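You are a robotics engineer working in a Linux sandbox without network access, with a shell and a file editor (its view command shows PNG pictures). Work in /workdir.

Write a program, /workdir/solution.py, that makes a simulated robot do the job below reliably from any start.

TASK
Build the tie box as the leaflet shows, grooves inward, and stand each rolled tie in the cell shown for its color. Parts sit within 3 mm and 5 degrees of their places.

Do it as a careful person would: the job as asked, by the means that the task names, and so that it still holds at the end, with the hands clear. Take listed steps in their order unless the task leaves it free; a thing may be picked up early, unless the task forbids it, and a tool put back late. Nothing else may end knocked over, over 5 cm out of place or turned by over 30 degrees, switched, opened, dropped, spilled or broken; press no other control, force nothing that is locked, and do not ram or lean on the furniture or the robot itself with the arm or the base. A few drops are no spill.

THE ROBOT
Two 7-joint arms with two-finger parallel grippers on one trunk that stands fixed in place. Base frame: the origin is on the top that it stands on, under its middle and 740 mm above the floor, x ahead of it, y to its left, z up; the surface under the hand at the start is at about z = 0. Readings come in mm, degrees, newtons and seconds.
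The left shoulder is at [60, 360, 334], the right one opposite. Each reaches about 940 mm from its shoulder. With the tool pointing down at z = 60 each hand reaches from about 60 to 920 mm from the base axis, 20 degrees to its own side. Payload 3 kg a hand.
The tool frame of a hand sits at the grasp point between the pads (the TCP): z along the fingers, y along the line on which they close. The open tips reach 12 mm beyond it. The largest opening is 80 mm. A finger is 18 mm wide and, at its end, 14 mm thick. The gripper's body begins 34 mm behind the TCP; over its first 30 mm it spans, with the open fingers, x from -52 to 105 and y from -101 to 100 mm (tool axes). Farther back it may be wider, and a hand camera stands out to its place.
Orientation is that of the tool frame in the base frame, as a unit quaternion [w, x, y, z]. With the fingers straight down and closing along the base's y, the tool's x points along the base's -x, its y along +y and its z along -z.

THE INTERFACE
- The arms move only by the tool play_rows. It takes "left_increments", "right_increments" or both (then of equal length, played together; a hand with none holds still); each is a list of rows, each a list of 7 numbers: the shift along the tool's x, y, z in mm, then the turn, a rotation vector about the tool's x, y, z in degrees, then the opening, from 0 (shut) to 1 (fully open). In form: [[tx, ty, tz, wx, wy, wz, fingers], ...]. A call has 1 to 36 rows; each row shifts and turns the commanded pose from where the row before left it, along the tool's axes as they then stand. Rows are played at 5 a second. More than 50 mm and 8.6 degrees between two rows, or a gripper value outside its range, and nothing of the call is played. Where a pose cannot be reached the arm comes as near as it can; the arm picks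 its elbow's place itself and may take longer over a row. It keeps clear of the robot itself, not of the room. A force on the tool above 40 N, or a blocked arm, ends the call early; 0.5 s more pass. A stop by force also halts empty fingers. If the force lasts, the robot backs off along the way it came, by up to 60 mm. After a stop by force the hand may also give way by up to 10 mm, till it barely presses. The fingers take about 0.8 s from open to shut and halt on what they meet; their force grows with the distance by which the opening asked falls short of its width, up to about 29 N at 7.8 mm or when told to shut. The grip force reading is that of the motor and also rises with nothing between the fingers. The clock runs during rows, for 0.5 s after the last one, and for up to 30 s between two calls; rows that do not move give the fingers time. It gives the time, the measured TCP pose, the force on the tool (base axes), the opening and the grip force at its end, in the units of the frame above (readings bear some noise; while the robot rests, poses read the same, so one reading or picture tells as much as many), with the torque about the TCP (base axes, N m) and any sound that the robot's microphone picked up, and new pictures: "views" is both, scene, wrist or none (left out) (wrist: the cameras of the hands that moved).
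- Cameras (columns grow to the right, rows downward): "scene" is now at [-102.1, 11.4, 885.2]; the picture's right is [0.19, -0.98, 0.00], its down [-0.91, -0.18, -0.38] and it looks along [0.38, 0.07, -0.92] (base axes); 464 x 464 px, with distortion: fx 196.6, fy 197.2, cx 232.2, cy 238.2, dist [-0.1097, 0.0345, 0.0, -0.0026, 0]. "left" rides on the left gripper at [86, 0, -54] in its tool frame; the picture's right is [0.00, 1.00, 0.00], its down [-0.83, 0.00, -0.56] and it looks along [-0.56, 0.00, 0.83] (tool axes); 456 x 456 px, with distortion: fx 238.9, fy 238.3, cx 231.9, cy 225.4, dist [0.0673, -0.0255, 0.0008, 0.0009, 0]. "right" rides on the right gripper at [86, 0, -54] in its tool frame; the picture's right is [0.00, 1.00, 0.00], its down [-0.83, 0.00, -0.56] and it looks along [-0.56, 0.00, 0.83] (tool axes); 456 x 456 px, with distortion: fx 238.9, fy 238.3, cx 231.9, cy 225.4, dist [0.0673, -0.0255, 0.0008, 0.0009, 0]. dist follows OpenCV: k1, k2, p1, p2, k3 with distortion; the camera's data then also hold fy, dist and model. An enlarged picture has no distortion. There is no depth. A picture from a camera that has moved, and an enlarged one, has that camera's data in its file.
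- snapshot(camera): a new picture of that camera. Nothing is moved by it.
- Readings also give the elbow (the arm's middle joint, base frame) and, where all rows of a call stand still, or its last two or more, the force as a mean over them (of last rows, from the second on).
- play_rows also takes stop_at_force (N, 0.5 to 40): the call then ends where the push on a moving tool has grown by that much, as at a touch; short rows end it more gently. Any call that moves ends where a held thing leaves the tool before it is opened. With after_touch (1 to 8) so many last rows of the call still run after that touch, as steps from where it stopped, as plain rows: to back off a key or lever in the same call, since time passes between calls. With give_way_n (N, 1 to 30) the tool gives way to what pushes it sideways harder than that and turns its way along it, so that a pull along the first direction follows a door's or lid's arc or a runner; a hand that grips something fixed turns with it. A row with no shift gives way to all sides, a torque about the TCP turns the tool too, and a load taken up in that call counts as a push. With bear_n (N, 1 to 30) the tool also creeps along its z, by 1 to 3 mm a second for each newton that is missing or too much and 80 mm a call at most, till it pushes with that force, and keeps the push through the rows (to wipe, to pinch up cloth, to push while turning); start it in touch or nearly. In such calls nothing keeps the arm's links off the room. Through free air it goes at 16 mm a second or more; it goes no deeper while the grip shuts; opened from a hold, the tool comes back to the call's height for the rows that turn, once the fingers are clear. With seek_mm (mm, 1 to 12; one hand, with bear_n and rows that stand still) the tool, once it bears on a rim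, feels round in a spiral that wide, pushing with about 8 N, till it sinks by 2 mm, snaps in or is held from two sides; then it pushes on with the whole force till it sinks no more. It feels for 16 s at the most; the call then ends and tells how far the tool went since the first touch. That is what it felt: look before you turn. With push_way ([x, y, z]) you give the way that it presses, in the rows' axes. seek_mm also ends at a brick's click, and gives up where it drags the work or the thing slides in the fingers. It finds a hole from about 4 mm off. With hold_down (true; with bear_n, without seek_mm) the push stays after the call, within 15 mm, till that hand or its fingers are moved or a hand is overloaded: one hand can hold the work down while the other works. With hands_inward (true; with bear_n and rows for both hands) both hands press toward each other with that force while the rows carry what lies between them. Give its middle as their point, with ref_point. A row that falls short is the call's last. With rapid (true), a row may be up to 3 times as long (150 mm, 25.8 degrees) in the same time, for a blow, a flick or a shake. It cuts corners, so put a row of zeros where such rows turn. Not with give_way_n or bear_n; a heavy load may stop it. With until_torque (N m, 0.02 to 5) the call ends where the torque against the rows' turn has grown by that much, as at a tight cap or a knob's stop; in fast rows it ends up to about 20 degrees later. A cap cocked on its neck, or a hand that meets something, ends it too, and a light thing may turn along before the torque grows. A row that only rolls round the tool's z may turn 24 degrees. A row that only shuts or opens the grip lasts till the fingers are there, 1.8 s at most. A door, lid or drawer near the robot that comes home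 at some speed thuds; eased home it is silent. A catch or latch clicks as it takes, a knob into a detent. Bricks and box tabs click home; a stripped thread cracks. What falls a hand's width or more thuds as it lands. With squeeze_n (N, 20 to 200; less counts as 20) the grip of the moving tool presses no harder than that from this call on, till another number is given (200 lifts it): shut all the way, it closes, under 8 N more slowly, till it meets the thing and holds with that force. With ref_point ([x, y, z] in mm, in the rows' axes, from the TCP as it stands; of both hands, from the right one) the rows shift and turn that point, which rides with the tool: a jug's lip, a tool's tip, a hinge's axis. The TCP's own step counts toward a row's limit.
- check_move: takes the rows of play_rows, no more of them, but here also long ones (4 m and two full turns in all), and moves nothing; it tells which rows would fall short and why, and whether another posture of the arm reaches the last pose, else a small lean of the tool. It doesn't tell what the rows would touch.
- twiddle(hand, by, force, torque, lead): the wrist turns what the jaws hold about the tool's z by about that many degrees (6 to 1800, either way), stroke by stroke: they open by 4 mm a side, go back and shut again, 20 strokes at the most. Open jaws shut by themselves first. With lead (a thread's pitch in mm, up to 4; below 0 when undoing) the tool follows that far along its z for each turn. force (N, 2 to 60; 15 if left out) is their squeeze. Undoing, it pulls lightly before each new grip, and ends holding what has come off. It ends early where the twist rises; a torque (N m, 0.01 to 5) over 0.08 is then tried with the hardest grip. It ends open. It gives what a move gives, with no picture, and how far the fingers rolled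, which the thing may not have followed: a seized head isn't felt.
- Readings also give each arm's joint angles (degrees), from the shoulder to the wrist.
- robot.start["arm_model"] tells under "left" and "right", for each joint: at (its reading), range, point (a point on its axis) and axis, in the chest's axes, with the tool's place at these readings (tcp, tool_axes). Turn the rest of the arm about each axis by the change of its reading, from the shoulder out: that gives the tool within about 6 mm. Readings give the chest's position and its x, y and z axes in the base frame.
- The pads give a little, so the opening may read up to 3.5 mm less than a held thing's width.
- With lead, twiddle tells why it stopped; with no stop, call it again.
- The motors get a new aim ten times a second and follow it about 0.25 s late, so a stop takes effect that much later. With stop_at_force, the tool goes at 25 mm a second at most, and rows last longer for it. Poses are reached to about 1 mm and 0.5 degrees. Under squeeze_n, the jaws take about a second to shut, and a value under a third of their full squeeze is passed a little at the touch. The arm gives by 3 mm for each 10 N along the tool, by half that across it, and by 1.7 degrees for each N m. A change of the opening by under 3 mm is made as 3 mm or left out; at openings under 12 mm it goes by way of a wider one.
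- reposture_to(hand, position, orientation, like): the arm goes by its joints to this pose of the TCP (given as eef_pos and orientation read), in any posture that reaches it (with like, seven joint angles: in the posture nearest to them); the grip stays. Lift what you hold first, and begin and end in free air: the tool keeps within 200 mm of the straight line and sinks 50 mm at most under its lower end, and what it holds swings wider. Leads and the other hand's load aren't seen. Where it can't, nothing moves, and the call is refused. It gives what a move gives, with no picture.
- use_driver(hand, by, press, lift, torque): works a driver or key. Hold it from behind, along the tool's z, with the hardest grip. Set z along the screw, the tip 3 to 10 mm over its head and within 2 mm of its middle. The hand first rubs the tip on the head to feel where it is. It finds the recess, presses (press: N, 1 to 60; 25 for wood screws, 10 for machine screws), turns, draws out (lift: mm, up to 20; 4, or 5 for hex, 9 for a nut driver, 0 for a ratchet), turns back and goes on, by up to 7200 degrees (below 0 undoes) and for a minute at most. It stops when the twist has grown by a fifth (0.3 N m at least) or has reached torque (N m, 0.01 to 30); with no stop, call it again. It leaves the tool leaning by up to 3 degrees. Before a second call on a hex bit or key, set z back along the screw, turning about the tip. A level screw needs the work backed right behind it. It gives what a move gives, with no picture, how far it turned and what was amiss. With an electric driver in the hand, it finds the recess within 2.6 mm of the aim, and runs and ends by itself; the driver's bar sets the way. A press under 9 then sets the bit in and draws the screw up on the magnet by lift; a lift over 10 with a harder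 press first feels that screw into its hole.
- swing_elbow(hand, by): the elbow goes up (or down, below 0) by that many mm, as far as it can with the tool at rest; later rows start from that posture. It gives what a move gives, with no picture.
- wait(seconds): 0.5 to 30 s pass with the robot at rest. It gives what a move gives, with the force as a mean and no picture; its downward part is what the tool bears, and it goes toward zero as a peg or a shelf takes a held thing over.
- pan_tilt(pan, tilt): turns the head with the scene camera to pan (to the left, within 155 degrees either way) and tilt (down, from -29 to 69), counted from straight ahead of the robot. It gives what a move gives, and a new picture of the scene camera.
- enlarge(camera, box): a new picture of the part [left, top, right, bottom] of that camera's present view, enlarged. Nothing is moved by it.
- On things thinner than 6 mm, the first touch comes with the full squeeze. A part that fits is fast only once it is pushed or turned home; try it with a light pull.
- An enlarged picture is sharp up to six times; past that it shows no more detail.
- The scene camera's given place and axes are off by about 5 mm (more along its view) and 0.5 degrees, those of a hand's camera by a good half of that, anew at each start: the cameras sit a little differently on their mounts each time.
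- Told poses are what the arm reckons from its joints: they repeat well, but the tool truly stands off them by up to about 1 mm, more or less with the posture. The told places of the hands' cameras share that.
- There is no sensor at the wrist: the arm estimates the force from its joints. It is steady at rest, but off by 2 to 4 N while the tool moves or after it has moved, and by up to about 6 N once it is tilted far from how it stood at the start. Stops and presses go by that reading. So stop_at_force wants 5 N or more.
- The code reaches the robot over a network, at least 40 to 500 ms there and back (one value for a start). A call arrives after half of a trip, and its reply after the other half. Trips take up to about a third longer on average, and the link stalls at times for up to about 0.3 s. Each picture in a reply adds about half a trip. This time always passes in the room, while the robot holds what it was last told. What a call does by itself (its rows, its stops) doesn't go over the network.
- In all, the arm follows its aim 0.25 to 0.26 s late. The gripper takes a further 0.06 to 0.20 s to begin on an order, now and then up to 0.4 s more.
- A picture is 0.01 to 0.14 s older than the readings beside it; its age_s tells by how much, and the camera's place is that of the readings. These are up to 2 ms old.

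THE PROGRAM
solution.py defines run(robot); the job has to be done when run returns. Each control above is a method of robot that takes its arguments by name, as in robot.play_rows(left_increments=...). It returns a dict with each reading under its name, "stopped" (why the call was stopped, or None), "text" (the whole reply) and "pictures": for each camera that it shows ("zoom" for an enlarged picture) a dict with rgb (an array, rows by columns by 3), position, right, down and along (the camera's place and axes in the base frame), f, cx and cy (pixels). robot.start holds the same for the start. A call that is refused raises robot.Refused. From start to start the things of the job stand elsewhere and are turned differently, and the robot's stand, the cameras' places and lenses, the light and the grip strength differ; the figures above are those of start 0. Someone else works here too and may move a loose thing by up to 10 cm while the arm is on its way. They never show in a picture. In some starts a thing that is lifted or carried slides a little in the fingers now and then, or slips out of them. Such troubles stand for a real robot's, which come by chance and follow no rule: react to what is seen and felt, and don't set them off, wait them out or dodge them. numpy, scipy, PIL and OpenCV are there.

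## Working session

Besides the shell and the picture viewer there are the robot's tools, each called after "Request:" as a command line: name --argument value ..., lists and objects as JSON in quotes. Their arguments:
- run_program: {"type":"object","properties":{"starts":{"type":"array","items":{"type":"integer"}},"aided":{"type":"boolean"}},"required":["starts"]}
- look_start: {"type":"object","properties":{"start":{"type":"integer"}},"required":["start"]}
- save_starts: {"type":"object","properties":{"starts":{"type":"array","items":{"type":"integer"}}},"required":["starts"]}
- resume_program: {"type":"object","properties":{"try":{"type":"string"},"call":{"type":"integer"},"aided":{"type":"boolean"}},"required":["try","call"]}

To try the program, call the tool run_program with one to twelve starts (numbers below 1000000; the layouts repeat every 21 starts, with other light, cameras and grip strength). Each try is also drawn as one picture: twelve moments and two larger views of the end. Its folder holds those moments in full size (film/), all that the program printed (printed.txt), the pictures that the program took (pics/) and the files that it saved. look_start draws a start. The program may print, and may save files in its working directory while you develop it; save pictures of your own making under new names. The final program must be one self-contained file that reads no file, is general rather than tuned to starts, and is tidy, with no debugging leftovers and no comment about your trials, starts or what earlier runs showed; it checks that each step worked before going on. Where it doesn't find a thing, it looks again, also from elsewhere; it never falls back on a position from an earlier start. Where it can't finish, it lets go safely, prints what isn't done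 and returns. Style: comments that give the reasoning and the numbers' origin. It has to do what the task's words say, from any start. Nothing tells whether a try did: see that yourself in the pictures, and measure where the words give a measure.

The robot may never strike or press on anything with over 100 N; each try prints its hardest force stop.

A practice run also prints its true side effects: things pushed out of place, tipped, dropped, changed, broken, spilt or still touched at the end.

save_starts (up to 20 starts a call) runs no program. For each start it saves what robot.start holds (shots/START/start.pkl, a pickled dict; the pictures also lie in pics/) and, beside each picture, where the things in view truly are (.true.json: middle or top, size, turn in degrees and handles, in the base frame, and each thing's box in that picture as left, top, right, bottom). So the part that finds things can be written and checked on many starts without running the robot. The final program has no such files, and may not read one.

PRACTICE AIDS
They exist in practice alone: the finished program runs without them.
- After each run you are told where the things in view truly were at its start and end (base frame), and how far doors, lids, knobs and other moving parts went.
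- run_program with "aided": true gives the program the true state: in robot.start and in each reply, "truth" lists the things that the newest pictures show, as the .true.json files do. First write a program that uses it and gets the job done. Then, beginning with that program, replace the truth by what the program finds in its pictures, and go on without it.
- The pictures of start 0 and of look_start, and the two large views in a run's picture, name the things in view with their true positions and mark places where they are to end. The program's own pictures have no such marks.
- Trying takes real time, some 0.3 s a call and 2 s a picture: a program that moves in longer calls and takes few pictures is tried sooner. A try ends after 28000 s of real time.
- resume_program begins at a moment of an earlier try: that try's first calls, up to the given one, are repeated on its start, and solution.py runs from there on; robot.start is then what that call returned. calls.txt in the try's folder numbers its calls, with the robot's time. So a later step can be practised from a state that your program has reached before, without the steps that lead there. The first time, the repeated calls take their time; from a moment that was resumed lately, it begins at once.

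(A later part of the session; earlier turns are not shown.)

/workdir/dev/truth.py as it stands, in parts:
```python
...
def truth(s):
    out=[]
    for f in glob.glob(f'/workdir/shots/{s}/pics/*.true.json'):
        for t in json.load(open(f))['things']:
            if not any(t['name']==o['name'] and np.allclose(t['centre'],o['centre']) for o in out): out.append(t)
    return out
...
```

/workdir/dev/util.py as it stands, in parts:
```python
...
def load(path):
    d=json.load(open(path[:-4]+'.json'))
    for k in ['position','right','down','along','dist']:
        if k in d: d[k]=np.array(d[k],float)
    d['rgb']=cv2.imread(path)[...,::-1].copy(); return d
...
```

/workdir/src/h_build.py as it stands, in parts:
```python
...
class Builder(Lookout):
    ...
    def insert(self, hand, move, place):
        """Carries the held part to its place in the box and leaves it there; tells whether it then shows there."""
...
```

Request:
run_program --starts '[20,63,64,65,66,67,68,69,70,71,72,73]'

```text
start 20: the program ran to its end; ended at 844 s after 437 calls; force stops 0; side effects: none; picture: runs/039_start20/film.png
truly, at the start (base frame, mm): tie box base middle [233.0, 252.0, 16.0], turned -88.0 degrees; corner post middle [60.0, 215.0, 30.0], turned -10.0 degrees; corner post middle [398.0, 258.0, 30.0], turned 86.0 degrees; corner post middle [414.0, 149.0, 30.0], turned 116.0 degrees; corner post middle [50.0, 137.0, 30.0], turned 52.0 degrees; long wall middle [182.0, 673.0, 33.0], turned -25.0 degrees; long wall middle [167.0, 640.0, 33.0], turned -25.0 degrees; long divider middle [151.0, 608.0, 31.0], turned -25.0 degrees; short wall middle [136.0, 575.0, 33.0], turned -25.0 degrees; short wall middle [120.0, 543.0, 33.0], turned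 -25.0 degrees; cross divider middle [105.0, 510.0, 31.0], turned -25.0 degrees; cross divider middle [90.0, 478.0, 31.0], turned -25.0 degrees; red silk tie middle [314.0, 7.0, 38.0], turned -71.0 degrees; blue silk tie middle [404.0, -127.0, 38.0], turned -30.0 degrees; yellow silk tie middle [64.0, -98.0, 38.0], turned 48.0 degrees; green silk tie middle [257.0, -172.0, 38.0], turned 40.0 degrees
truly, at the end (base frame, mm): tie box base middle [233.0, 252.0, 16.0], turned -88.0 degrees; corner post middle [60.0, 215.0, 30.0], turned -10.0 degrees; corner post middle [398.0, 258.0, 30.0], turned 86.0 degrees; corner post middle [414.0, 149.0, 30.0], turned 116.0 degrees; corner post middle [50.0, 137.0, 30.0], turned 52.0 degrees; long wall middle [182.0, 673.0, 33.0], turned -25.0 degrees; long wall middle [167.0, 640.0, 33.0], turned -25.0 degrees; long divider middle [151.0, 608.0, 31.0], turned -25.0 degrees; short wall middle [136.0, 575.0, 33.0], turned -25.0 degrees; short wall middle [120.0, 543.0, 33.0], turned -25.0 degrees; cross divider middle [105.0, 510.0, 31.0], turned -25.0 degrees; cross divider middle [90.0, 478.0, 31.0], turned -25.0 degrees; red silk tie middle [314.0, 7.0, 38.0], turned -71.0 degrees; blue silk tie middle [404.0, -127.0, 38.0], turned -30.0 degrees; yellow silk tie middle [64.0, -98.0, 38.0], turned 48.0 degrees; green silk tie middle [257.0, -172.0, 38.0], turned 40.0 degrees
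cannot find the rack; looking again
cannot find the rack; looking again
cannot find the rack; looking again
cannot find the rack; looking again
cannot find the rack; looking again
cannot find the rack; looking again
cannot find the rack; looking again
cannot find the rack; looking again
cannot find the rack; looking again
cannot find the rack; looking again
Giving up: a step keeps failing.  Not done: 4 x corner post, 2 x long wall, 2 x short wall, 1 x long divider, 2 x cross divider, the ties.

start 63: the program ran to its end; ended at 1139 s after 712 calls; force stops 0; side effects: none; picture: runs/039_start63/film.png
truly, at the start (base frame, mm): tie box base middle [250.0, 160.0, 16.0], turned -88.0 degrees; corner post middle [451.0, -249.0, 30.0], turned 171.0 degrees; corner post middle [42.0, 163.0, 30.0], turned -38.0 degrees; corner post middle [506.0, -265.0, 30.0], turned 143.0 degrees; corner post middle [431.0, -12.0, 30.0], turned 69.0 degrees; long wall middle [268.0, 572.0, 33.0], turned 24.0 degrees; long wall middle [283.0, 539.0, 33.0], turned 24.0 degrees; long divider middle [298.0, 506.0, 31.0], turned 24.0 degrees; short wall middle [312.0, 474.0, 33.0], turned 24.0 degrees; short wall middle [327.0, 441.0, 33.0], turned 24.0 degrees; cross divider middle [342.0, 408.0, 31.0], turned 24.0 degrees; cross divider middle [357.0, 375.0, 31.0], turned 24.0 degrees; red silk tie middle [372.0, -37.0, 38.0], turned -178.0 degrees; blue silk tie middle [214.0, -342.0, 38.0], turned 130.0 degrees; yellow silk tie middle [200.0, -96.0, 38.0], turned 9.0 degrees; green silk tie middle [351.0, -130.0, 38.0], turned 119.0 degrees
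truly, at the end (base frame, mm): tie box base middle [275.0, 130.0, 16.0], turned -88.0 degrees; corner post middle [206.0, 18.0, 48.0], turned 3.0 degrees; corner post middle [197.0, 236.0, 48.0], turned -88.0 degrees; corner post middle [343.0, 242.0, 48.0], turned -179.0 degrees; corner post middle [352.0, 24.0, 48.0], turned 92.0 degrees; long wall middle [348.0, 132.0, 43.0], turned 92.0 degrees; long wall middle [201.0, 126.0, 43.0], turned -87.0 degrees; long divider middle [274.0, 129.0, 41.0], turned -88.0 degrees; short wall middle [270.0, 239.0, 43.0], turned -177.0 degrees; short wall middle [279.0, 21.0, 43.0], turned 2.0 degrees; cross divider middle [273.0, 164.0, 41.0], turned 2.0 degrees; cross divider middle [276.0, 94.0, 41.0], turned 2.0 degrees; red silk tie middle [237.0, 198.0, 56.0], turned 4.0 degrees; blue silk tie middle [238.0, 127.0, 56.0], turned -33.0 degrees; yellow silk tie middle [242.0, 57.0, 56.0], turned -139.0 degrees; green silk tie middle [307.0, 202.0, 56.0], turned 31.0 degrees
The box is built and each tie stands in its cell.

start 64: the program ran to its end; ended at 1295 s after 783 calls; force stops 0; side effects: none; picture: runs/039_start64/film.png
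truly, at the start (base frame, mm): tie box base middle [248.0, 124.0, 16.0], turned -113.0 degrees; corner post middle [271.0, -78.0, 30.0], turned -92.0 degrees; corner post middle [399.0, -108.0, 30.0], turned -172.0 degrees; corner post middle [94.0, -98.0, 30.0], turned 119.0 degrees; corner post middle [231.0, -146.0, 30.0], turned -16.0 degrees; long wall middle [276.0, 550.0, 33.0], turned -9.0 degrees; long wall middle [271.0, 515.0, 33.0], turned -9.0 degrees; long divider middle [265.0, 479.0, 31.0], turned -9.0 degrees; short wall middle [259.0, 444.0, 33.0], turned -9.0 degrees; short wall middle [254.0, 408.0, 33.0], turned -9.0 degrees; cross divider middle [248.0, 372.0, 31.0], turned -9.0 degrees; cross divider middle [242.0, 337.0, 31.0], turned -9.0 degrees; red silk tie middle [515.0, -304.0, 38.0], turned -62.0 degrees; blue silk tie middle [261.0, -331.0, 38.0], turned -110.0 degrees; yellow silk tie middle [415.0, -275.0, 38.0], turned 18.0 degrees; green silk tie middle [444.0, -43.0, 38.0], turned -171.0 degrees
truly, at the end (base frame, mm): tie box base middle [280.0, 147.0, 16.0], turned -113.0 degrees; corner post middle [169.0, 76.0, 48.0], turned -23.0 degrees; corner post middle [255.0, 275.0, 48.0], turned -115.0 degrees; corner post middle [390.0, 218.0, 48.0], turned 155.0 degrees; corner post middle [304.0, 18.0, 48.0], turned 67.0 degrees; long wall middle [347.0, 118.0, 43.0], turned 67.0 degrees; long wall middle [212.0, 175.0, 43.0], turned -113.0 degrees; long divider middle [279.0, 146.0, 41.0], turned -113.0 degrees; short wall middle [323.0, 247.0, 43.0], turned 157.0 degrees; short wall middle [237.0, 47.0, 43.0], turned -23.0 degrees; cross divider middle [293.0, 179.0, 41.0], turned -23.0 degrees; cross divider middle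 [266.0, 114.0, 41.0], turned -23.0 degrees; red silk tie middle [275.0, 226.0, 56.0], turned 19.0 degrees; blue silk tie middle [247.0, 161.0, 56.0], turned 151.0 degrees; yellow silk tie middle [219.0, 96.0, 56.0], turned 69.0 degrees; green silk tie middle [340.0, 198.0, 56.0], turned -90.0 degrees
the left arm cannot go there: it falls short; looking again
the left arm cannot go there: it falls short; looking again
the right arm was stopped: stopped in row 3 (right hand): the held thing left the tool; the commanded pose is now the measured one; looking again
the right arm was stopped: stopped (right hand): the held thing left the tool; the commanded pose is now the measured one; looking again
The box is built and each tie stands in its cell.

start 65: the program ran to its end; ended at 893 s after 695 calls; force stops 0; side effects: none; picture: runs/039_start65/film.png
truly, at the start (base frame, mm): tie box base middle [281.0, 215.0, 16.0], turned -97.0 degrees; corner post middle [419.0, 96.0, 30.0], turned 21.0 degrees; corner post middle [44.0, 165.0, 30.0], turned 89.0 degrees; corner post middle [301.0, -216.0, 30.0], turned 149.0 degrees; corner post middle [405.0, -29.0, 30.0], turned -80.0 degrees; long wall middle [360.0, 601.0, 33.0], turned -34.0 degrees; long wall middle [340.0, 571.0, 33.0], turned -34.0 degrees; long divider middle [320.0, 541.0, 31.0], turned -34.0 degrees; short wall middle [299.0, 511.0, 33.0], turned -34.0 degrees; short wall middle [279.0, 481.0, 33.0], turned -34.0 degrees; cross divider middle [259.0, 452.0, 31.0], turned -34.0 degrees; cross divider middle [239.0, 422.0, 31.0], turned -34.0 degrees; red silk tie middle [234.0, -325.0, 38.0], turned 16.0 degrees; blue silk tie middle [104.0, -47.0, 38.0], turned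 -120.0 degrees; yellow silk tie middle [268.0, -111.0, 38.0], turned -99.0 degrees; green silk tie middle [161.0, -160.0, 38.0], turned -88.0 degrees
truly, at the end (base frame, mm): tie box base middle [311.0, 190.0, 16.0], turned -96.0 degrees; corner post middle [394.0, 291.0, 48.0], turned 175.0 degrees; corner post middle [228.0, 89.0, 48.0], turned -4.0 degrees; corner post middle [373.0, 74.0, 48.0], turned 85.0 degrees; corner post middle [248.0, 305.0, 48.0], turned -96.0 degrees; long wall middle [238.0, 198.0, 43.0], turned -96.0 degrees; long wall middle [384.0, 184.0, 43.0], turned 85.0 degrees; long divider middle [310.0, 191.0, 41.0], turned -96.0 degrees; short wall middle [300.0, 81.0, 43.0], turned -6.0 degrees; short wall middle [321.0, 298.0, 43.0], turned 175.0 degrees; cross divider middle [307.0, 155.0, 41.0], turned 174.0 degrees; cross divider middle [313.0, 226.0, 41.0], turned -6.0 degrees; red silk tie middle [282.0, 264.0, 56.0], turned -38.0 degrees; blue silk tie middle [275.0, 194.0, 56.0], turned -125.0 degrees; yellow silk tie middle [268.0, 123.0, 56.0], turned -75.0 degrees; green silk tie middle [351.0, 257.0, 56.0], turned -79.0 degrees
the left arm was stopped: stopped (left hand): the held thing left the tool; the commanded pose is now the measured one; looking again
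The box is built and each tie stands in its cell.

start 66: the program ran to its end; ended at 1101 s after 702 calls; force stops 0; side effects: none; picture: runs/039_start66/film.png
truly, at the start (base frame, mm): tie box base middle [301.0, 207.0, 16.0], turned -93.0 degrees; corner post middle [436.0, -73.0, 30.0], turned -50.0 degrees; corner post middle [442.0, 67.0, 30.0], turned 140.0 degrees; corner post middle [410.0, -194.0, 30.0], turned 65.0 degrees; corner post middle [45.0, -80.0, 30.0], turned -57.0 degrees; long wall middle [201.0, 629.0, 33.0], turned 21.0 degrees; long wall middle [214.0, 596.0, 33.0], turned 21.0 degrees; long divider middle [226.0, 562.0, 31.0], turned 21.0 degrees; short wall middle [239.0, 528.0, 33.0], turned 21.0 degrees; short wall middle [252.0, 494.0, 33.0], turned 21.0 degrees; cross divider middle [264.0, 461.0, 31.0], turned 21.0 degrees; cross divider middle [277.0, 427.0, 31.0], turned 21.0 degrees; red silk tie middle [267.0, -266.0, 38.0], turned -169.0 degrees; blue silk tie middle [113.0, 238.0, 38.0], turned 173.0 degrees; yellow silk tie middle [508.0, -152.0, 38.0], turned -142.0 degrees; green silk tie middle [137.0, -31.0, 38.0], turned 176.0 degrees
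truly, at the end (base frame, mm): tie box base middle [321.0, 184.0, 16.0], turned -93.0 degrees; corner post middle [242.0, 80.0, 48.0], turned -3.0 degrees; corner post middle [253.0, 297.0, 48.0], turned -93.0 degrees; corner post middle [399.0, 289.0, 48.0], turned 177.0 degrees; corner post middle [388.0, 72.0, 48.0], turned 86.0 degrees; long wall middle [394.0, 181.0, 43.0], turned 87.0 degrees; long wall middle [247.0, 188.0, 43.0], turned -93.0 degrees; long divider middle [320.0, 185.0, 41.0], turned -93.0 degrees; short wall middle [326.0, 293.0, 43.0], turned 177.0 degrees; short wall middle [315.0, 77.0, 43.0], turned -3.0 degrees; cross divider middle [322.0, 220.0, 41.0], turned -3.0 degrees; cross divider middle [318.0, 149.0, 41.0], turned -3.0 degrees; red silk tie middle [288.0, 258.0, 56.0], turned 143.0 degrees; blue silk tie middle [284.0, 187.0, 56.0], turned 111.0 degrees; yellow silk tie middle [280.0, 114.0, 56.0], turned -129.0 degrees; green silk tie middle [360.0, 254.0, 56.0], turned 24.0 degrees
the right arm was stopped: stopped in row 3 (right hand): the held thing left the tool; the commanded pose is now the measured one; looking again
the left arm was stopped: stopped (left hand): the held thing left the tool; the commanded pose is now the measured one; looking again
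the left arm was stopped: stopped in row 3 (left hand): the held thing left the tool; the commanded pose is now the measured one; looking again
The box is built and each tie stands in its cell.

start 67: the program ran to its end; ended at 949 s after 626 calls; force stops 0; side effects: none; picture: runs/039_start67/film.png
truly, at the start (base frame, mm): tie box base middle [318.0, 212.0, 16.0], turned -88.0 degrees; corner post middle [407.0, -114.0, 30.0], turned -167.0 degrees; corner post middle [272.0, -42.0, 30.0], turned -171.0 degrees; corner post middle [213.0, -21.0, 30.0], turned -129.0 degrees; corner post middle [101.0, 155.0, 30.0], turned 9.0 degrees; long wall middle [263.0, 585.0, 33.0], turned 33.0 degrees; long wall middle [282.0, 555.0, 33.0], turned 33.0 degrees; long divider middle [302.0, 525.0, 31.0], turned 33.0 degrees; short wall middle [322.0, 495.0, 33.0], turned 33.0 degrees; short wall middle [342.0, 464.0, 33.0], turned 33.0 degrees; cross divider middle [361.0, 434.0, 31.0], turned 33.0 degrees; cross divider middle [381.0, 404.0, 31.0], turned 33.0 degrees; red silk tie middle [346.0, -48.0, 38.0], turned 69.0 degrees; blue silk tie middle [308.0, -141.0, 38.0], turned 153.0 degrees; yellow silk tie middle [539.0, 13.0, 38.0], turned -39.0 degrees; green silk tie middle [200.0, -255.0, 38.0], turned 132.0 degrees
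truly, at the end (base frame, mm): tie box base middle [317.0, 211.0, 16.0], turned -89.0 degrees; corner post middle [242.0, 319.0, 48.0], turned -89.0 degrees; corner post middle [389.0, 322.0, 48.0], turned -178.0 degrees; corner post middle [393.0, 104.0, 48.0], turned 91.0 degrees; corner post middle [246.0, 101.0, 48.0], turned 1.0 degrees; long wall middle [391.0, 212.0, 43.0], turned 91.0 degrees; long wall middle [244.0, 209.0, 43.0], turned -89.0 degrees; long divider middle [317.0, 211.0, 41.0], turned -89.0 degrees; short wall middle [314.0, 320.0, 43.0], turned -179.0 degrees; short wall middle [319.0, 103.0, 43.0], turned 1.0 degrees; cross divider middle [318.0, 176.0, 41.0], turned 1.0 degrees; cross divider middle [316.0, 246.0, 41.0], turned 1.0 degrees; red silk tie middle [281.0, 282.0, 56.0], turned 10.0 degrees; blue silk tie middle [282.0, 211.0, 56.0], turned -42.0 degrees; yellow silk tie middle [282.0, 139.0, 56.0], turned -24.0 degrees; green silk tie middle [350.0, 284.0, 56.0], turned 102.0 degrees
The box is built and each tie stands in its cell.

start 68: the program ran to its end; ended at 924 s after 680 calls; force stops 0; side effects: none; picture: runs/039_start68/film.png
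truly, at the start (base frame, mm): tie box base middle [280.0, -91.0, 16.0], turned 88.0 degrees; corner post middle [358.0, -259.0, 30.0], turned -169.0 degrees; corner post middle [372.0, -596.0, 30.0], turned 54.0 degrees; corner post middle [197.0, -294.0, 30.0], turned 174.0 degrees; long wall middle [363.0, 317.0, 33.0], turned 1.0 degrees; long wall middle [363.0, 281.0, 33.0], turned 1.0 degrees; long divider middle [364.0, 245.0, 31.0], turned 1.0 degrees; short wall middle [364.0, 209.0, 33.0], turned 1.0 degrees; short wall middle [364.0, 173.0, 33.0], turned 1.0 degrees; cross divider middle [365.0, 137.0, 31.0], turned 1.0 degrees; cross divider middle [365.0, 101.0, 31.0], turned 1.0 degrees; red silk tie middle [338.0, -430.0, 38.0], turned 62.0 degrees; blue silk tie middle [310.0, -527.0, 38.0], turned 180.0 degrees; green silk tie middle [514.0, -392.0, 38.0], turned -153.0 degrees; purple silk tie middle [32.0, -196.0, 38.0], turned -142.0 degrees; leaflet middle [605.0, -118.0, 133.0], turned -93.0 degrees
truly, at the end (base frame, mm): tie box base middle [281.0, -91.0, 16.0], turned 88.0 degrees; corner post middle [203.0, -197.0, 48.0], turned -2.0 degrees; corner post middle [212.0, 20.0, 48.0], turned -93.0 degrees; corner post middle [349.0, -203.0, 48.0], turned 88.0 degrees; corner post middle [358.0, 14.0, 48.0], turned 178.0 degrees; long wall middle [207.0, -88.0, 43.0], turned -92.0 degrees; long wall middle [354.0, -94.0, 43.0], turned 88.0 degrees; long divider middle [281.0, -91.0, 41.0], turned 88.0 degrees; short wall middle [285.0, 17.0, 43.0], turned 178.0 degrees; short wall middle [276.0, -200.0, 43.0], turned -2.0 degrees; cross divider middle [282.0, -56.0, 41.0], turned 178.0 degrees; cross divider middle [279.0, -127.0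, 41.0], turned -2.0 degrees; red silk tie middle [312.0, -164.0, 56.0], turned 74.0 degrees; blue silk tie middle [316.0, -93.0, 56.0], turned -17.0 degrees; yellow silk tie middle [318.0, -21.0, 56.0], turned -78.0 degrees; green silk tie middle [241.0, -160.0, 56.0], turned -19.0 degrees
The box is built and each tie stands in its cell.

start 69: the program ran to its end; ended at 1020 s after 698 calls; force stops 1, the hardest at 40 N; side effects: none; picture: runs/039_start69/film.png
truly, at the start (base frame, mm): tie box base middle [304.0, 212.0, 16.0], turned -87.0 degrees; corner post middle [211.0, -11.0, 30.0], turned 21.0 degrees; corner post middle [340.0, -160.0, 30.0], turned -55.0 degrees; corner post middle [523.0, -200.0, 30.0], turned -52.0 degrees; corner post middle [175.0, 145.0, 30.0], turned 31.0 degrees; long wall middle [253.0, 629.0, 33.0], turned 8.0 degrees; long wall middle [259.0, 594.0, 33.0], turned 8.0 degrees; long divider middle [264.0, 558.0, 31.0], turned 8.0 degrees; short wall middle [269.0, 523.0, 33.0], turned 8.0 degrees; short wall middle [274.0, 487.0, 33.0], turned 8.0 degrees; cross divider middle [280.0, 451.0, 31.0], turned 8.0 degrees; cross divider middle [285.0, 416.0, 31.0], turned 8.0 degrees; red silk tie middle [233.0, -163.0, 38.0], turned -165.0 degrees; blue silk tie middle [55.0, 205.0, 38.0], turned -150.0 degrees; yellow silk tie middle [195.0, -293.0, 38.0], turned 56.0 degrees; green silk tie middle [65.0, -122.0, 38.0], turned 121.0 degrees
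truly, at the end (base frame, mm): tie box base middle [338.0, 190.0, 16.0], turned -87.0 degrees; corner post middle [404.0, 303.0, 48.0], turned -176.0 degrees; corner post middle [418.0, 86.0, 48.0], turned 94.0 degrees; corner post middle [258.0, 294.0, 48.0], turned -87.0 degrees; corner post middle [271.0, 77.0, 48.0], turned 4.0 degrees; long wall middle [411.0, 195.0, 43.0], turned 94.0 degrees; long wall middle [264.0, 186.0, 43.0], turned -87.0 degrees; long divider middle [337.0, 190.0, 41.0], turned -86.0 degrees; short wall middle [345.0, 81.0, 43.0], turned 4.0 degrees; short wall middle [331.0, 298.0, 43.0], turned -177.0 degrees; cross divider middle [339.0, 155.0, 41.0], turned 4.0 degrees; cross divider middle [335.0, 226.0, 41.0], turned 4.0 degrees; red silk tie middle [297.0, 260.0, 56.0], turned 108.0 degrees; blue silk tie middle [300.0, 187.0, 56.0], turned 138.0 degrees; yellow silk tie middle [305.0, 117.0, 56.0], turned -90.0 degrees; green silk tie middle [368.0, 262.0, 56.0], turned -175.0 degrees
The box is built and each tie stands in its cell.

start 70: the program ran to its end; ended at 905 s after 699 calls; force stops 0; side effects: none; picture: runs/039_start70/film.png
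truly, at the start (base frame, mm): tie box base middle [254.0, 289.0, 16.0], turned -78.0 degrees; corner post middle [184.0, 95.0, 30.0], turned -39.0 degrees; corner post middle [184.0, 21.0, 30.0], turned 171.0 degrees; corner post middle [286.0, -144.0, 30.0], turned 84.0 degrees; corner post middle [160.0, -93.0, 30.0], turned -109.0 degrees; long wall middle [164.0, 651.0, 33.0], turned 34.0 degrees; long divider middle [184.0, 622.0, 31.0], turned 34.0 degrees; short wall middle [205.0, 592.0, 33.0], turned 34.0 degrees; short wall middle [225.0, 562.0, 33.0], turned 34.0 degrees; cross divider middle [245.0, 532.0, 31.0], turned 34.0 degrees; cross divider middle [265.0, 503.0, 31.0], turned 34.0 degrees; red silk tie middle [247.0, -31.0, 38.0], turned -110.0 degrees; blue silk tie middle [341.0, 32.0, 38.0], turned 159.0 degrees; yellow silk tie middle [424.0, -79.0, 38.0], turned 74.0 degrees; green silk tie middle [255.0, -267.0, 38.0], turned -157.0 degrees; purple silk tie middle [113.0, -224.0, 38.0], turned 144.0 degrees
truly, at the end (base frame, mm): tie box base middle [287.0, 144.0, 16.0], turned -79.0 degrees; corner post middle [338.0, 264.0, 48.0], turned -169.0 degrees; corner post middle [194.0, 236.0, 48.0], turned -81.0 degrees; corner post middle [379.0, 51.0, 48.0], turned 101.0 degrees; corner post middle [236.0, 23.0, 48.0], turned 11.0 degrees; long wall middle [215.0, 129.0, 43.0], turned -79.0 degrees; long wall middle [359.0, 157.0, 43.0], turned 101.0 degrees; long divider middle [287.0, 143.0, 41.0], turned -79.0 degrees; short wall middle [266.0, 250.0, 43.0], turned -169.0 degrees; short wall middle [307.0, 37.0, 43.0], turned 11.0 degrees; cross divider middle [294.0, 108.0, 41.0], turned 11.0 degrees; cross divider middle [280.0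, 178.0, 41.0], turned 11.0 degrees; red silk tie middle [238.0, 206.0, 56.0], turned 156.0 degrees; blue silk tie middle [251.0, 138.0, 56.0], turned 155.0 degrees; yellow silk tie middle [265.0, 67.0, 56.0], turned 69.0 degrees; green silk tie middle [308.0, 220.0, 56.0], turned -161.0 degrees
The box is built and each tie stands in its cell.

start 71: the program ran to its end; ended at 977 s after 701 calls; force stops 0; side effects: none; picture: runs/039_start71/film.png
truly, at the start (base frame, mm): tie box base middle [269.0, 156.0, 16.0], turned 175.0 degrees; corner post middle [433.0, -231.0, 30.0], turned -118.0 degrees; corner post middle [297.0, -1.0, 30.0], turned 159.0 degrees; corner post middle [119.0, 22.0, 30.0], turned 17.0 degrees; corner post middle [288.0, -392.0, 30.0], turned 43.0 degrees; long wall middle [424.0, 529.0, 33.0], turned -20.0 degrees; long wall middle [411.0, 495.0, 33.0], turned -20.0 degrees; long divider middle [399.0, 461.0, 31.0], turned -20.0 degrees; short wall middle [387.0, 427.0, 33.0], turned -20.0 degrees; short wall middle [375.0, 393.0, 33.0], turned -20.0 degrees; cross divider middle [363.0, 359.0, 31.0], turned -20.0 degrees; cross divider middle [351.0, 325.0, 31.0], turned -20.0 degrees; red silk tie middle [198.0, 6.0, 38.0], turned -172.0 degrees; blue silk tie middle [280.0, -143.0, 38.0], turned -106.0 degrees; yellow silk tie middle [498.0, -323.0, 38.0], turned 97.0 degrees; green silk tie middle [48.0, -224.0, 38.0], turned 170.0 degrees
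truly, at the end (base frame, mm): tie box base middle [305.0, 136.0, 16.0], turned 176.0 degrees; corner post middle [191.0, 72.0, 48.0], turned -4.0 degrees; corner post middle [419.0, 200.0, 48.0], turned 175.0 degrees; corner post middle [202.0, 217.0, 48.0], turned -94.0 degrees; corner post middle [407.0, 55.0, 48.0], turned 85.0 degrees; long wall middle [311.0, 209.0, 43.0], turned 175.0 degrees; long wall middle [299.0, 63.0, 43.0], turned -4.0 degrees; long divider middle [305.0, 136.0, 41.0], turned -5.0 degrees; short wall middle [197.0, 145.0, 43.0], turned -94.0 degrees; short wall middle [413.0, 128.0, 43.0], turned 85.0 degrees; cross divider middle [340.0, 134.0, 41.0], turned 85.0 degrees; cross divider middle [269.0, 139.0, 41.0], turned 85.0 degrees; red silk tie middle [378.0, 167.0, 56.0], turned -11.0 degrees; blue silk tie middle [307.0, 172.0, 56.0], turned -125.0 degrees; yellow silk tie middle [237.0, 178.0, 56.0], turned 78.0 degrees; green silk tie middle [372.0, 96.0, 56.0], turned -135.0 degrees
the left arm cannot go there: it falls short; looking again
the left arm cannot go there: it falls short; looking again
the right arm was stopped: stopped (right hand): the held thing left the tool; the commanded pose is now the measured one; looking again
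The box is built and each tie stands in its cell.

start 72: the program ran to its end; ended at 1391 s after 871 calls; force stops 0; side effects: none; picture: runs/039_start72/film.png
truly, at the start (base frame, mm): tie box base middle [302.0, 27.0, 16.0], turned 5.0 degrees; corner post middle [435.0, -203.0, 30.0], turned 166.0 degrees; corner post middle [348.0, -307.0, 30.0], turned 1.0 degrees; corner post middle [234.0, -122.0, 30.0], turned -108.0 degrees; long wall middle [302.0, 387.0, 33.0], turned -25.0 degrees; long wall middle [286.0, 355.0, 33.0], turned -25.0 degrees; long divider middle [271.0, 322.0, 31.0], turned -25.0 degrees; short wall middle [256.0, 289.0, 33.0], turned -25.0 degrees; short wall middle [241.0, 257.0, 33.0], turned -25.0 degrees; cross divider middle [226.0, 224.0, 31.0], turned -25.0 degrees; cross divider middle [211.0, 191.0, 31.0], turned -25.0 degrees; red silk tie middle [497.0, -274.0, 38.0], turned 8.0 degrees; blue silk tie middle [346.0, -156.0, 38.0], turned 148.0 degrees; yellow silk tie middle [279.0, -338.0, 38.0], turned 2.0 degrees; green silk tie middle [479.0, -379.0, 38.0], turned 98.0 degrees; purple silk tie middle [51.0, -164.0, 38.0], turned -15.0 degrees
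truly, at the end (base frame, mm): tie box base middle [302.0, 27.0, 16.0], turned 5.0 degrees; corner post middle [187.0, 91.0, 48.0], turned -85.0 degrees; corner post middle [416.0, -37.0, 48.0], turned 95.0 degrees; corner post middle [404.0, 109.0, 48.0], turned -175.0 degrees; corner post middle [200.0, -55.0, 48.0], turned 4.0 degrees; long wall middle [308.0, -46.0, 43.0], turned 5.0 degrees; long wall middle [295.0, 100.0, 43.0], turned -175.0 degrees; long divider middle [302.0, 27.0, 41.0], turned -175.0 degrees; short wall middle [411.0, 36.0, 43.0], turned 95.0 degrees; short wall middle [194.0, 18.0, 43.0], turned -85.0 degrees; cross divider middle [337.0, 30.0, 41.0], turned -85.0 degrees; cross divider middle [266.0, 24.0, 41.0], turned -85.0 degrees; red silk tie middle [235.0, -13.0, 56.0], turned 95.0 degrees; blue silk tie middle [305.0, -9.0, 56.0], turned 152.0 degrees; yellow silk tie middle [375.0, -2.0, 56.0], turned -83.0 degrees; green silk tie middle [228.0, 57.0, 56.0], turned 148.0 degrees
the left arm was stopped: stopped in row 3 (left hand): the held thing left the tool; the commanded pose is now the measured one; looking again
the right arm was stopped: stopped in row 3 (right hand): the held thing left the tool; the commanded pose is now the measured one; looking again
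the right arm cannot go there: it found no way there; nothing moved; looking again
the right arm was stopped: stopped in row 4 (right hand): the held thing left the tool; the commanded pose is now the measured one; looking again
The box is built and each tie stands in its cell.

start 73: the program ran to its end; ended at 1147 s after 666 calls; force stops 1, the hardest at 40 N; side effects: none; picture: runs/039_start73/film.png
truly, at the start (base frame, mm): tie box base middle [270.0, 206.0, 16.0], turned -97.0 degrees; corner post middle [256.0, -5.0, 30.0], turned 164.0 degrees; corner post middle [438.0, -53.0, 30.0], turned 95.0 degrees; corner post middle [86.0, 183.0, 30.0], turned -39.0 degrees; corner post middle [222.0, -165.0, 30.0], turned 162.0 degrees; long wall middle [419.0, 611.0, 33.0], turned -14.0 degrees; long wall middle [411.0, 576.0, 33.0], turned -14.0 degrees; long divider middle [402.0, 541.0, 31.0], turned -14.0 degrees; short wall middle [393.0, 506.0, 33.0], turned -14.0 degrees; short wall middle [384.0, 471.0, 33.0], turned -14.0 degrees; cross divider middle [375.0, 436.0, 31.0], turned -14.0 degrees; cross divider middle [366.0, 401.0, 31.0], turned -14.0 degrees; red silk tie middle [212.0, -276.0, 38.0], turned -179.0 degrees; blue silk tie middle [144.0, 1.0, 38.0], turned 104.0 degrees; yellow silk tie middle [349.0, -314.0, 38.0], turned 135.0 degrees; green silk tie middle [300.0, -211.0, 38.0], turned 54.0 degrees
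truly, at the end (base frame, mm): tie box base middle [325.0, 212.0, 16.0], turned -96.0 degrees; corner post middle [240.0, 112.0, 48.0], turned -7.0 degrees; corner post middle [386.0, 96.0, 48.0], turned 84.0 degrees; corner post middle [186.0, 343.0, 12.0], turned -162.0 degrees; corner post middle [410.0, 312.0, 48.0], turned 174.0 degrees; long wall middle [419.0, 611.0, 33.0], turned -14.0 degrees; long wall middle [411.0, 576.0, 33.0], turned -14.0 degrees; long divider middle [402.0, 541.0, 31.0], turned -14.0 degrees; short wall middle [393.0, 506.0, 33.0], turned -14.0 degrees; short wall middle [384.0, 471.0, 33.0], turned -14.0 degrees; cross divider middle [375.0, 436.0, 31.0], turned -14.0 degrees; cross divider middle [366.0, 401.0, 31.0], turned -14.0 degrees; red silk tie middle [212.0, -276.0, 38.0], turned -179.0 degrees; blue silk tie middle [144.0, 1.0, 38.0], turned 104.0 degrees; yellow silk tie middle [349.0, -314.0, 38.0], turned 135.0 degrees; green silk tie middle [300.0, -211.0, 38.0], turned 54.0 degrees
the left arm was stopped: stopped (left hand): the held thing left the tool; the commanded pose is now the measured one; looking again
the left arm was stopped: stopped in row 1 (left hand): the force on the tool passed its limit at 40 N (the readings are from after the stop); the commanded pose is now the measured one; looking again
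the left arm was stopped: stopped in row 3 (left hand): the held thing left the tool; the commanded pose is now the measured one; looking again
the left arm was stopped: stopped in row 3 (left hand): the held thing left the tool; the commanded pose is now the measured one; looking again
the right arm was stopped: stopped (right hand): the held thing left the tool; the commanded pose is now the measured one; looking again
the left arm cannot go there: it found no way there; nothing moved; looking again
the left arm cannot go there: it found no way there; nothing moved; looking again
the left arm cannot go there: it found no way there; nothing moved; looking again
the left arm cannot go there: it falls short; looking again
the left arm cannot go there: it found no way there; nothing moved; looking again
the left arm cannot go there: it falls short; looking again
cannot reach the corner post; looking again
cannot reach the corner post; looking again
cannot reach the corner post; looking again
cannot reach the corner post; looking again
cannot reach the corner post; looking again
cannot reach the corner post; looking again
cannot reach the corner post; looking again
cannot reach the corner post; looking again
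cannot reach the corner post; looking again
Giving up: a step keeps failing.  Not done: 1 x corner post, 2 x long wall, 2 x short wall, 1 x long divider, 2 x cross divider, 1 x green tie, 1 x purple tie, 1 x white tie, 1 x red tie, 1 x blue tie, 1 x yellow tie.
```

```bash
cd /workdir; ls runs/039_start20/pics | head -40 | tr '\n' ' '; cat tmp/mont.py | head -20; cat dev/util.py | head -30; cat dev/truth.py | head -40
```

```text
000_left.json 000_left.png 000_right.json 000_right.png 000_scene.json 000_scene.png 010_zoom.json 010_zoom.png 011_zoom.json 011_zoom.png 012_zoom.json 012_zoom.png 013_zoom.json 013_zoom.png 017_zoom.json 017_zoom.png 021_zoom.json 021_zoom.png 024_zoom.json 024_zoom.png 030_zoom.json 030_zoom.png 040_zoom.json 040_zoom.png 043_zoom.json 043_zoom.png 047_zoom.json 047_zoom.png 051_zoom.json 051_zoom.png 059_zoom.json 059_zoom.png 065_zoom.json 065_zoom.png 066_zoom.json 066_zoom.png 068_zoom.json 068_zoom.png 069_zoom.json 069_zoom.png import sys,cv2,numpy as np
out=sys.argv[1]; cols=int(sys.argv[2]); size=int(sys.argv[3]); fs=sys.argv[4:]
ims=[]
for f in fs:
    im=cv2.imread(f); h,w=im.shape[:2]; s=size/max(h,w)
    im=cv2.resize(im,None,fx=s,fy=s,interpolation=cv2.INTER_CUBIC if s>1 else cv2.INTER_AREA)
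    c=np.zeros((size,size,3),np.uint8); c[:im.shape[0],:im.shape[1]]=im[:size,:size]
    cv2.putText(c,f.split('/')[-1][:-4],(3,14),0,0.5,(0,255,255),1)
    ims.append(c)
while len(ims)%cols: ims.append(np.zeros_like(ims[0]))
cv2.imwrite(out,np.vstack([np.hstack(ims[i:i+cols]) for i in range(0,len(ims),cols)]))
import numpy as np, cv2, json
np.set_printoptions(precision=2, suppress=True, linewidth=160)
def load(path):
    d=json.load(open(path[:-4]+'.json'))
    for k in ['position','right','down','along','dist']:
        if k in d: d[k]=np.array(d[k],float)
    d['rgb']=cv2.imread(path)[...,::-1].copy(); return d
def project(pic, P):
    d = np.atleast_2d(P) - pic['position']
    x = d @ pic['right'] / (d @ pic['along']); y = d @ pic['down'] / (d @ pic['along'])
    k = pic.get('dist', np.zeros(5)); r2 = x*x+y*y
    g = 1 + k[0]*r2 + k[1]*r2*r2
    return np.c_[pic['cx']+pic['f']*(x*g+2*k[2]*x*y+k[3]*(r2+2*x*x)), pic['cy']+pic.get('fy',pic['f'])*(y*g+k[2]*(r2+2*y*y)+2*k[3]*x*y)]
def ray(pic,uv):
    uv=np.atleast_2d(uv).astype(float)
    K=np.array([[pic['f'],0,pic['cx']],[0,pic.get('fy',pic['f']),pic['cy']],[0,0,1]])
    n=cv2.undistortPoints(uv[:,None],K,pic.get('dist',np.zeros(5)))[:,0]
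    return n[:,:1]*pic['right']+n[:,1:]*pic['down']+pic['along']
def onz(pic,uv,z):
    r=ray(pic,uv); return pic['position']+r*((z-pic['position'][2])/r[:,2:])
def rect(pic,c,yaw,hx,hy,res):
    a=np.radians(yaw); ex=np.array([np.cos(a),np.sin(a),0]); ey=np.array([-np.sin(a),np.cos(a),0])
    X,Y=np.meshgrid(np.arange(-hx,hx,res),np.arange(hy,-hy,-res))
    P=np.array(c,float)+X[...,None]*ex+Y[...,None]*ey
    uv=project(pic,P.reshape(-1,3)).reshape(*X.shape,2).astype(np.float32)
    return cv2.remap(pic['rgb'],uv[...,0],uv[...,1],cv2.INTER_CUBIC)
def peaks(prof,res,x0,thr=0.15):
    from scipy.ndimage import gaussian_filter1d
    g=np.linalg.norm(gaussian_filter1d(prof.astype(float),1.5,axis=0,order=1),axis=1)
    out=[]
import json,glob,pickle,numpy as np
def truth(s):
    out=[]
    for f in glob.glob(f'/workdir/shots/{s}/pics/*.true.json'):
        for t in json.load(open(f))['things']:
            if not any(t['name']==o['name'] and np.allclose(t['centre'],o['centre']) for o in out): out.append(t)
    return out
def start(s): return pickle.load(open(f'/workdir/shots/{s}/start.pkl','rb'))
def tiles(s): return sorted(glob.glob(glob.glob(f'/workdir/runs/00[89]_start{s}')[0]+'/pics/*zoom.png'))
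```

```bash
cd /workdir && python tmp/mont.py tmp/m.png 3 420 runs/039_start20/pics/{000_scene,012_zoom,059_zoom}.png
```

```text
(no output)
```

View /workdir/tmp/m.png

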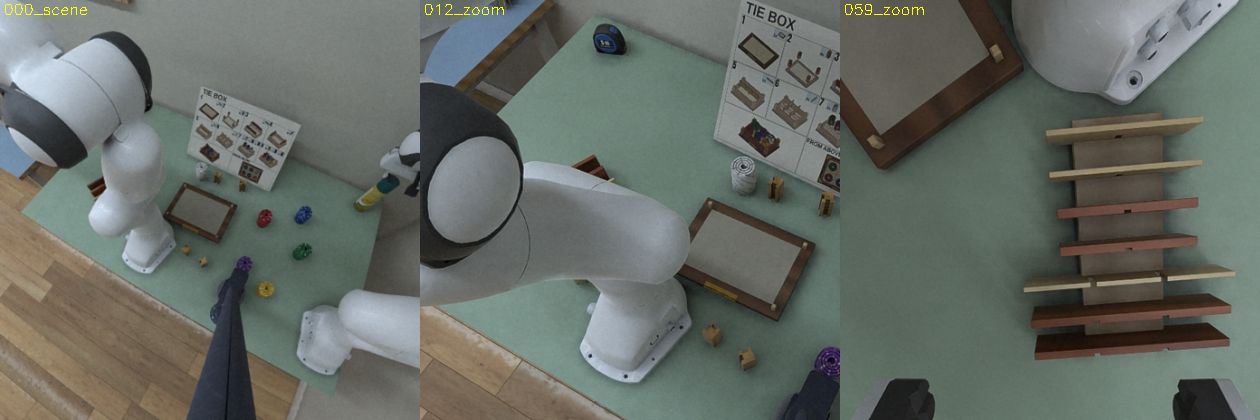

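```bash
cd /workdir && cat tmp/dry.sh; wc -l dev/*.py; cat dev/dry.py
```

```text
#!/bin/sh
# tmp/dry.sh P SEED : all layouts on two cores
cd /workdir; export OMP_NUM_THREADS=1
python dev/dry.py $1 $2 0 2 4 6 8 10 12 14 16 18 > tmp/d0.txt 2>&1 &
python dev/dry.py $1 $2 1 3 5 7 9 11 13 15 17 19 > tmp/d1.txt 2>&1; wait
cat tmp/d0.txt tmp/d1.txt | sort -n | cut -c1-250
    15 dev/draw.py
    33 dev/drill.py
    33 dev/drop.py
    93 dev/dry.py
    36 dev/exp1.py
    21 dev/exp2.py
    23 dev/exp3.py
    32 dev/exp4.py
     7 dev/exp5.py
    26 dev/exp_creep.py
    28 dev/exp_torque.py
    46 dev/explib.py
    50 dev/kin0.py
  2576 dev/lib.py
    71 dev/log.py
     5 dev/main.py
    25 dev/mkresume.py
    55 dev/replay.py
    15 dev/resume.py
     9 dev/truth.py
    54 dev/util.py
  3253 total
"""Offline dry run of the planning with perfect sight: python dev/dry.py DROP_P SEED layouts.."""
import sys,time,pickle,builtins,traceback; sys.path.insert(0,'/workdir/dev')
OUT=[]
builtins.log=lambda *a: OUT.append(' '.join(map(str,a)))
builtins.traceback=traceback
from util import *; from truth import *; import lib; from lib import *
lib.print=lambda *a: OUT.append(' '.join(map(str,a)))
L=pickle.load(open('/workdir/dev/layouts.pkl','rb'))
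class Rb:
    class Refused(Exception): pass
    start=start(0)
def hmove(self,*poses,step=20,**o):
    line,at=[],self.pose
    for g in poses:
        v=difference(at,g); n=int(max(norm(v[:3])/25,norm(v[3:])/8))+1; line+=[at@motion(v*i/n) for i in range(1,n+1)]; at=g
    path=self.arm.follow(self.q,line); self.posture=None
    if not np.isfinite(path).all() or self.arm.slack(path).min()<0:
        path=[self.q]
        for T in line:
            q=self.arm.postures(T,1); q=q[np.argsort(norm(q-path[-1]))][:1]
            if not len(q) or np.abs(q[0]-path[-1]).max()>35:
                self.q=path[-1]; self.pose=self.aim=self.arm.tool(self.q)
                self.arm.refused=np.vstack([self.arm.refused,self.q]); raise Trouble('cannot go there (dry)')
            path.append(q[0])
    self.q=path[-1]; self.pose=self.aim=poses[-1]; return True
def hgrip(self,o): self.opening=float(np.clip(o,13,80)) if o else 0; self.width=self.opening
def hrep(self,q,depth=0):
    j=self.job; a=self.q; self.q=np.array(q); self.pose=self.aim=self.arm.tool(self.q); self.posture=None; j.travelled+=np.abs(a-q).max()
    if self.held and self.doomed:
        self.doomed-=1
        if not self.doomed:
            self.q=a+(q-a)*j.rnd.random(); self.pose=self.aim=self.arm.tool(self.q); j.drop(self); raise Trouble('left the tool')
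_hold=Hand.hold
def hhold(self,thing,pose,span):
    _hold(self,thing,pose,span); self.width=span; r=self.job.rnd; self.doomed=int(r.choice([1,1,1,2,2,3])) if r.random()<self.job.p else 0
Hand.move,Hand.grip,Hand.reposture,Hand.hold=hmove,hgrip,hrep,hhold
Hand.bear_down=lambda s,p,**o:s.move(p); Hand.settle=lambda s:None; Hand.trim=lambda s,x:None
lib.fit=lambda pics,shape,pose,*a,**k:(pose,1,1000)
class Dry(Job):
    def __init__(s,n,p=0,seed=0):
        super().__init__(Rb()); s.p,s.rnd,s.lost,s.travelled=p,np.random.default_rng(1000*seed+n),[],0
        for h in s.hands: h.job,h.doomed,h.q=s,0,h.rest; h.pose=h.aim=h.arm.tool(h.q); h.posture=h.rest
        for name,T in L[n]['things']:
            if seed: T=frame((*s.rnd.normal(0,1.5,2),0))@T
            if name=='can' and T[0,3]<500: continue
            t=Thing({'post':'corner post','can':'spray can'}.get(name,name+' tie'*(name in TIES)),dict(leaflet=LEAFLET,can=CAN,base=BASE,rack=RACK,post=POST,**TIES)[name],T); s.things.append(t)
            if name in('leaflet','base','rack'): setattr(s,name,t)
            if name=='rack': s.things+=[Thing(m,BOARDS[m],T@U) for m,U in RACKED]
        back,right=L[n]['back']-10,L[n]['right']
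        s.on_table=((GRID>(back-810,right))&(GRID<(back,right+1400))).all(-1); s.bare=s.on_table
        s.room=[block((back,2000),(-2000,2000),(-100,1500)),block((-900,2000),(-2000,right-170),(-100,1500))]+OUT_OF_BOUNDS
        s.steps+=[(c+' tie',[T]) for c,T in zip(('green','purple','white','red','blue','yellow'),CELLS)]
        if seed:
            t=s.loose()[s.rnd.integers(len(s.loose()))]; s.things.remove(t); t.pose=s.scatter(t.shape,t.spot,np.eye(3),60,5); s.things.append(t)
    def scatter(s,shape,spot,R,spread,margin=0,yaw=None):
        inner=lattice(*[np.linspace(1-h,h-1,int(h/4)+2) for h in shape.half]); inner=apply(shape.middle,inner); inner=inner[shape.hull[0].distance(inner)<0]
        solids=s.solids()+MAST+s.hands[0].arm.foot()+s.hands[1].arm.foot()+s.room+[block((-220,220),(0,300),(0,100)).moved(s.leaflet.pose)]
        for k in range(3000):
            T=upright(*(spot+s.rnd.normal(0,spread+k/20,2)),0,s.rnd.uniform(0,360) if yaw is None else yaw+s.rnd.normal(0,15+k/30))@shape.resting(R); P=apply(T,inner)
            if min(x.distance(P).min() for x in solids)>margin and look_up(s.on_table.astype(float),P).min()>.5: return T
    def drop(s,h):
        t=h.held; h.width=0; at=h.pose@h.in_hand; r=s.rnd.random(); ly=lying(t.shape)
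        R=np.eye(3) if r<(.5 if t.shape.round else .25) else ly[s.rnd.integers(len(ly))]
        t.pose=s.scatter(t.shape,(at@t.shape.middle)[:2,3],R,15 if t.shape.long else 25,yaw=yaw_of(at) if t.shape.long else None); s.lost.append(t)
        log('LANDS',t.name,t.spot,'tilt %.0f yaw %.0f'%(tilt_of(t.pose),yaw_of(t.pose)))
    def shoot(s,*a): pass
    def take_stock(s,*a): pass
    confirm=find_rack=find_load=find_box=review=lambda s,*a:True
    def inspect(s): s.go_and_see(apply(s.base.pose,ring(PEGS,(FLOOR,72))),270,[s.base]+s.seated())
    def tidy(s): s.inspect()
    def forget(s,t):
        s.things.remove(t); s.lost.append(t); T=at_rest(t.shape,t.pose,np.inf)
    def follow_leads(s):
        s.things+=s.lost; s.lost=[]
    search_table=follow_leads
    def close_on(s,hand,above,grasp,width): hand.move(above); hand.move(grasp); hand.opening=0; hand.width=width; return True
    def insert(s,hand,move,place):
        t,shape=hand.held,hand.held.shape; s.travel(hand,move.place[0]); place=most_like(shape,place,inv(s.base.pose)@move.target)
        s.carry(hand,raised(place,rim_of(shape)+10),place); t.place=t.seat=place
        s.let_go(hand,s.base.pose@place,(move.place[1]-move.target@move.grip)[:3,3]); return True
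if __name__=='__main__':
    p,seed=float(sys.argv[1]),int(sys.argv[2])
    for n in map(int,sys.argv[3:]):
        OUT.clear(); j=Dry(n,p,seed); t0=time.time()
        try: j.build(); res='ok'
        except Trouble as e: res='FAIL '+str(e)+' | '+([''] + [l for l in OUT if 'again' in l or '=====' in l])[-1][:90]
        open(f'/workdir/tmp/dry/{p}_{seed}_{n}.txt','w').write('\n'.join(OUT))
        if res!='ok':
            for h in j.hands: h.job=None
            pickle.dump(dict(things=[(t.name,t.pose,t.place,t.seat) for t in j.things],hands=[(h.q,h.width,h.held and h.held.name,h.in_hand,h.arm.refused) for h in j.hands]),open(f'/workdir/tmp/dry/{p}_{seed}_{n}.pkl','wb'))
        c=lambda w:sum(w in l for l in OUT)
        costs=[int(m[1]) for l in OUT if (m:=re.search(r'(?:left|right) (\d+) lean',l))]
        print(n,res,'| drops',c('LANDS'),'aside',c('= set aside'),'slide',c('= slide'),'shove',c('= shove'),'trouble',c('again')-c('LANDS'),'sum',sum(costs),[x for x in costs if x>110],[l.split(']')[1][2:] for l in OUT if '= slide' in l][-1:],f'{time.time()-t0:.0f}s',flush=True)
```

Request:
save_starts --starts '[20]'

```text
shots/20: start.pkl, pics/000_scene.true.json, pics/000_right.true.json, pics/000_left.true.json
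```

```bash
cd /workdir && nproc; free -g | head -2; python - <<'EOF'
import sys,pickle; sys.path.insert(0,'dev')
from truth import *
np.set_printoptions(precision=0,suppress=True,linewidth=200)
print([(t['name'],np.round(t['centre']).tolist(),t.get('turn',t.get('yaw'))) for t in truth(20) if 'wall' not in t['name'] and 'divider' not in t['name'] and 'post' not in t['name']])
L=pickle.load(open('dev/layouts.pkl','rb'))
yaw=lambda T:round(np.degrees(np.arctan2(T[1,0],T[0,0])))
for n in (L if isinstance(L,dict) else range(len(L))):
    d=dict(L[n]['things']); P=np.array([T[:2,3] for m,T in L[n]['things'] if m not in('base','rack','leaflet','can')])
    print(n,L[n]['back'],L[n]['right'],*[f"{k[0]} {d[k][0,3]:.0f},{d[k][1,3]:.0f},{yaw(d[k])}" for k in('base','rack','leaflet','can') if k in d],P.min(0),P.max(0))
EOF
```

```text
2
               total        used        free      shared  buff/cache   available
Mem:               3           0           3           0           0           3
[('tie box base', [233.0, 252.0, 16.0], -88.0), ('red silk tie', [314.0, 7.0, 38.0], -71.0), ('blue silk tie', [404.0, -127.0, 38.0], -30.0), ('yellow silk tie', [64.0, -98.0, 38.0], 48.0), ('green silk tie', [257.0, -172.0, 38.0], 40.0)]
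0 727.8793600972765 -548.4738074923719 b 250,160,-88 r 313,473,24 l 507,67,-88 c 616,-448,0 [  42. -342.] [506. 163.]
1 724.3645548320661 -592.3376677834658 b 248,124,-113 r 259,443,-9 l 497,54,-89 c 624,-496,0 [  28. -331.] [515. -43.]
2 728.9953791661874 -491.2621587972868 b 281,215,-97 r 300,511,-34 l 463,92,-91 c 605,-395,0 [  44. -325.] [501. 165.]
3 718.2531317781816 -484.33807641568376 b 301,207,-93 r 239,528,21 l 487,236,-92 c 618,-392,0 [  45. -266.] [508. 238.]
4 710.9862373673534 -480.3836654835361 b 318,212,-88 r 322,495,33 l 482,303,-85 c 619,-384,0 [ 101. -255.] [539. 155.]
5 723.2275427007082 -790.0415198047472 b 280,-91,88 r 365,209,1 l 509,-113,-94 [  32. -596.] [ 514. -196.]
6 724.1672975214566 -491.7794839272447 b 304,212,-87 r 269,522,8 l 500,282,-96 c 624,-396,0 [  55. -293.] [523. 205.]
7 667.915629209685 -427.0990594186811 b 254,289,-78 r 204,592,34 l 430,181,-86 c 564,-335,0 [  92. -267.] [424. 157.]
8 719.5222322242354 -588.0109350652217 b 269,156,175 r 388,427,-20 l 497,144,-88 c 628,-500,0 [  48. -392.] [498.  22.]
9 713.8346418297754 -681.5795139659475 b 302,27,5 r 256,289,-25 l 499,67,-89 c 258,-318,0 [  51. -494.] [ 497. -122.]
10 720.2670207020053 -488.1108044692669 b 270,206,-97 r 393,506,-14 l 497,192,-93 c 628,-400,0 [  86. -314.] [438. 183.]
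11 716.0064502561329 -485.2220627351012 b 296,228,-7 r 309,486,-2 l 514,268,-88 c 620,-393,0 [  85. -308.] [504. 102.]
12 726.1051616521852 -596.2078064250559 b 234,97,-65 r 316,422,-30 l 517,-7,-91 c 614,-492,0 [  78. -319.] [430. -36.]
13 722.5772377604983 -583.111295559387 b 274,122,-92 r 277,403,-23 l 502,46,-88 c 607,-483,0 [  19. -346.] [491. 107.]
14 668.7490787894575 -484.8127615876296 b 287,195,-76 r 274,518,-3 l 436,240,-90 c 569,-389,0 [ -27. -274.] [393. 120.]
15 723.3497581103746 -487.106305105932 b 290,200,-90 r 254,511,-27 l 478,248,-88 c 627,-391,0 [ 111. -198.] [464. 178.]
16 671.3071457343223 -436.7784830562527 b 222,293,89 r 292,571,16 l 422,344,-90 c 579,-345,0 [  -9. -211.] [428. 184.]
17 722.3526130217051 -585.1355556880121 b 319,154,-90 r 323,441,-21 l 504,210,-93 c 610,-493,0 [ 143. -399.] [549.  92.]
18 718.2169577201278 -484.19932239057493 b 319,204,-99 r 277,504,-22 l 458,298,-93 c 618,-392,0 [  54. -280.] [498. 212.]
19 716.4964216244427 -487.8844456104298 b 330,212,-91 r 313,529,15 l 486,290,-91 c 624,-396,0 [  59. -242.] [571. 277.]
```

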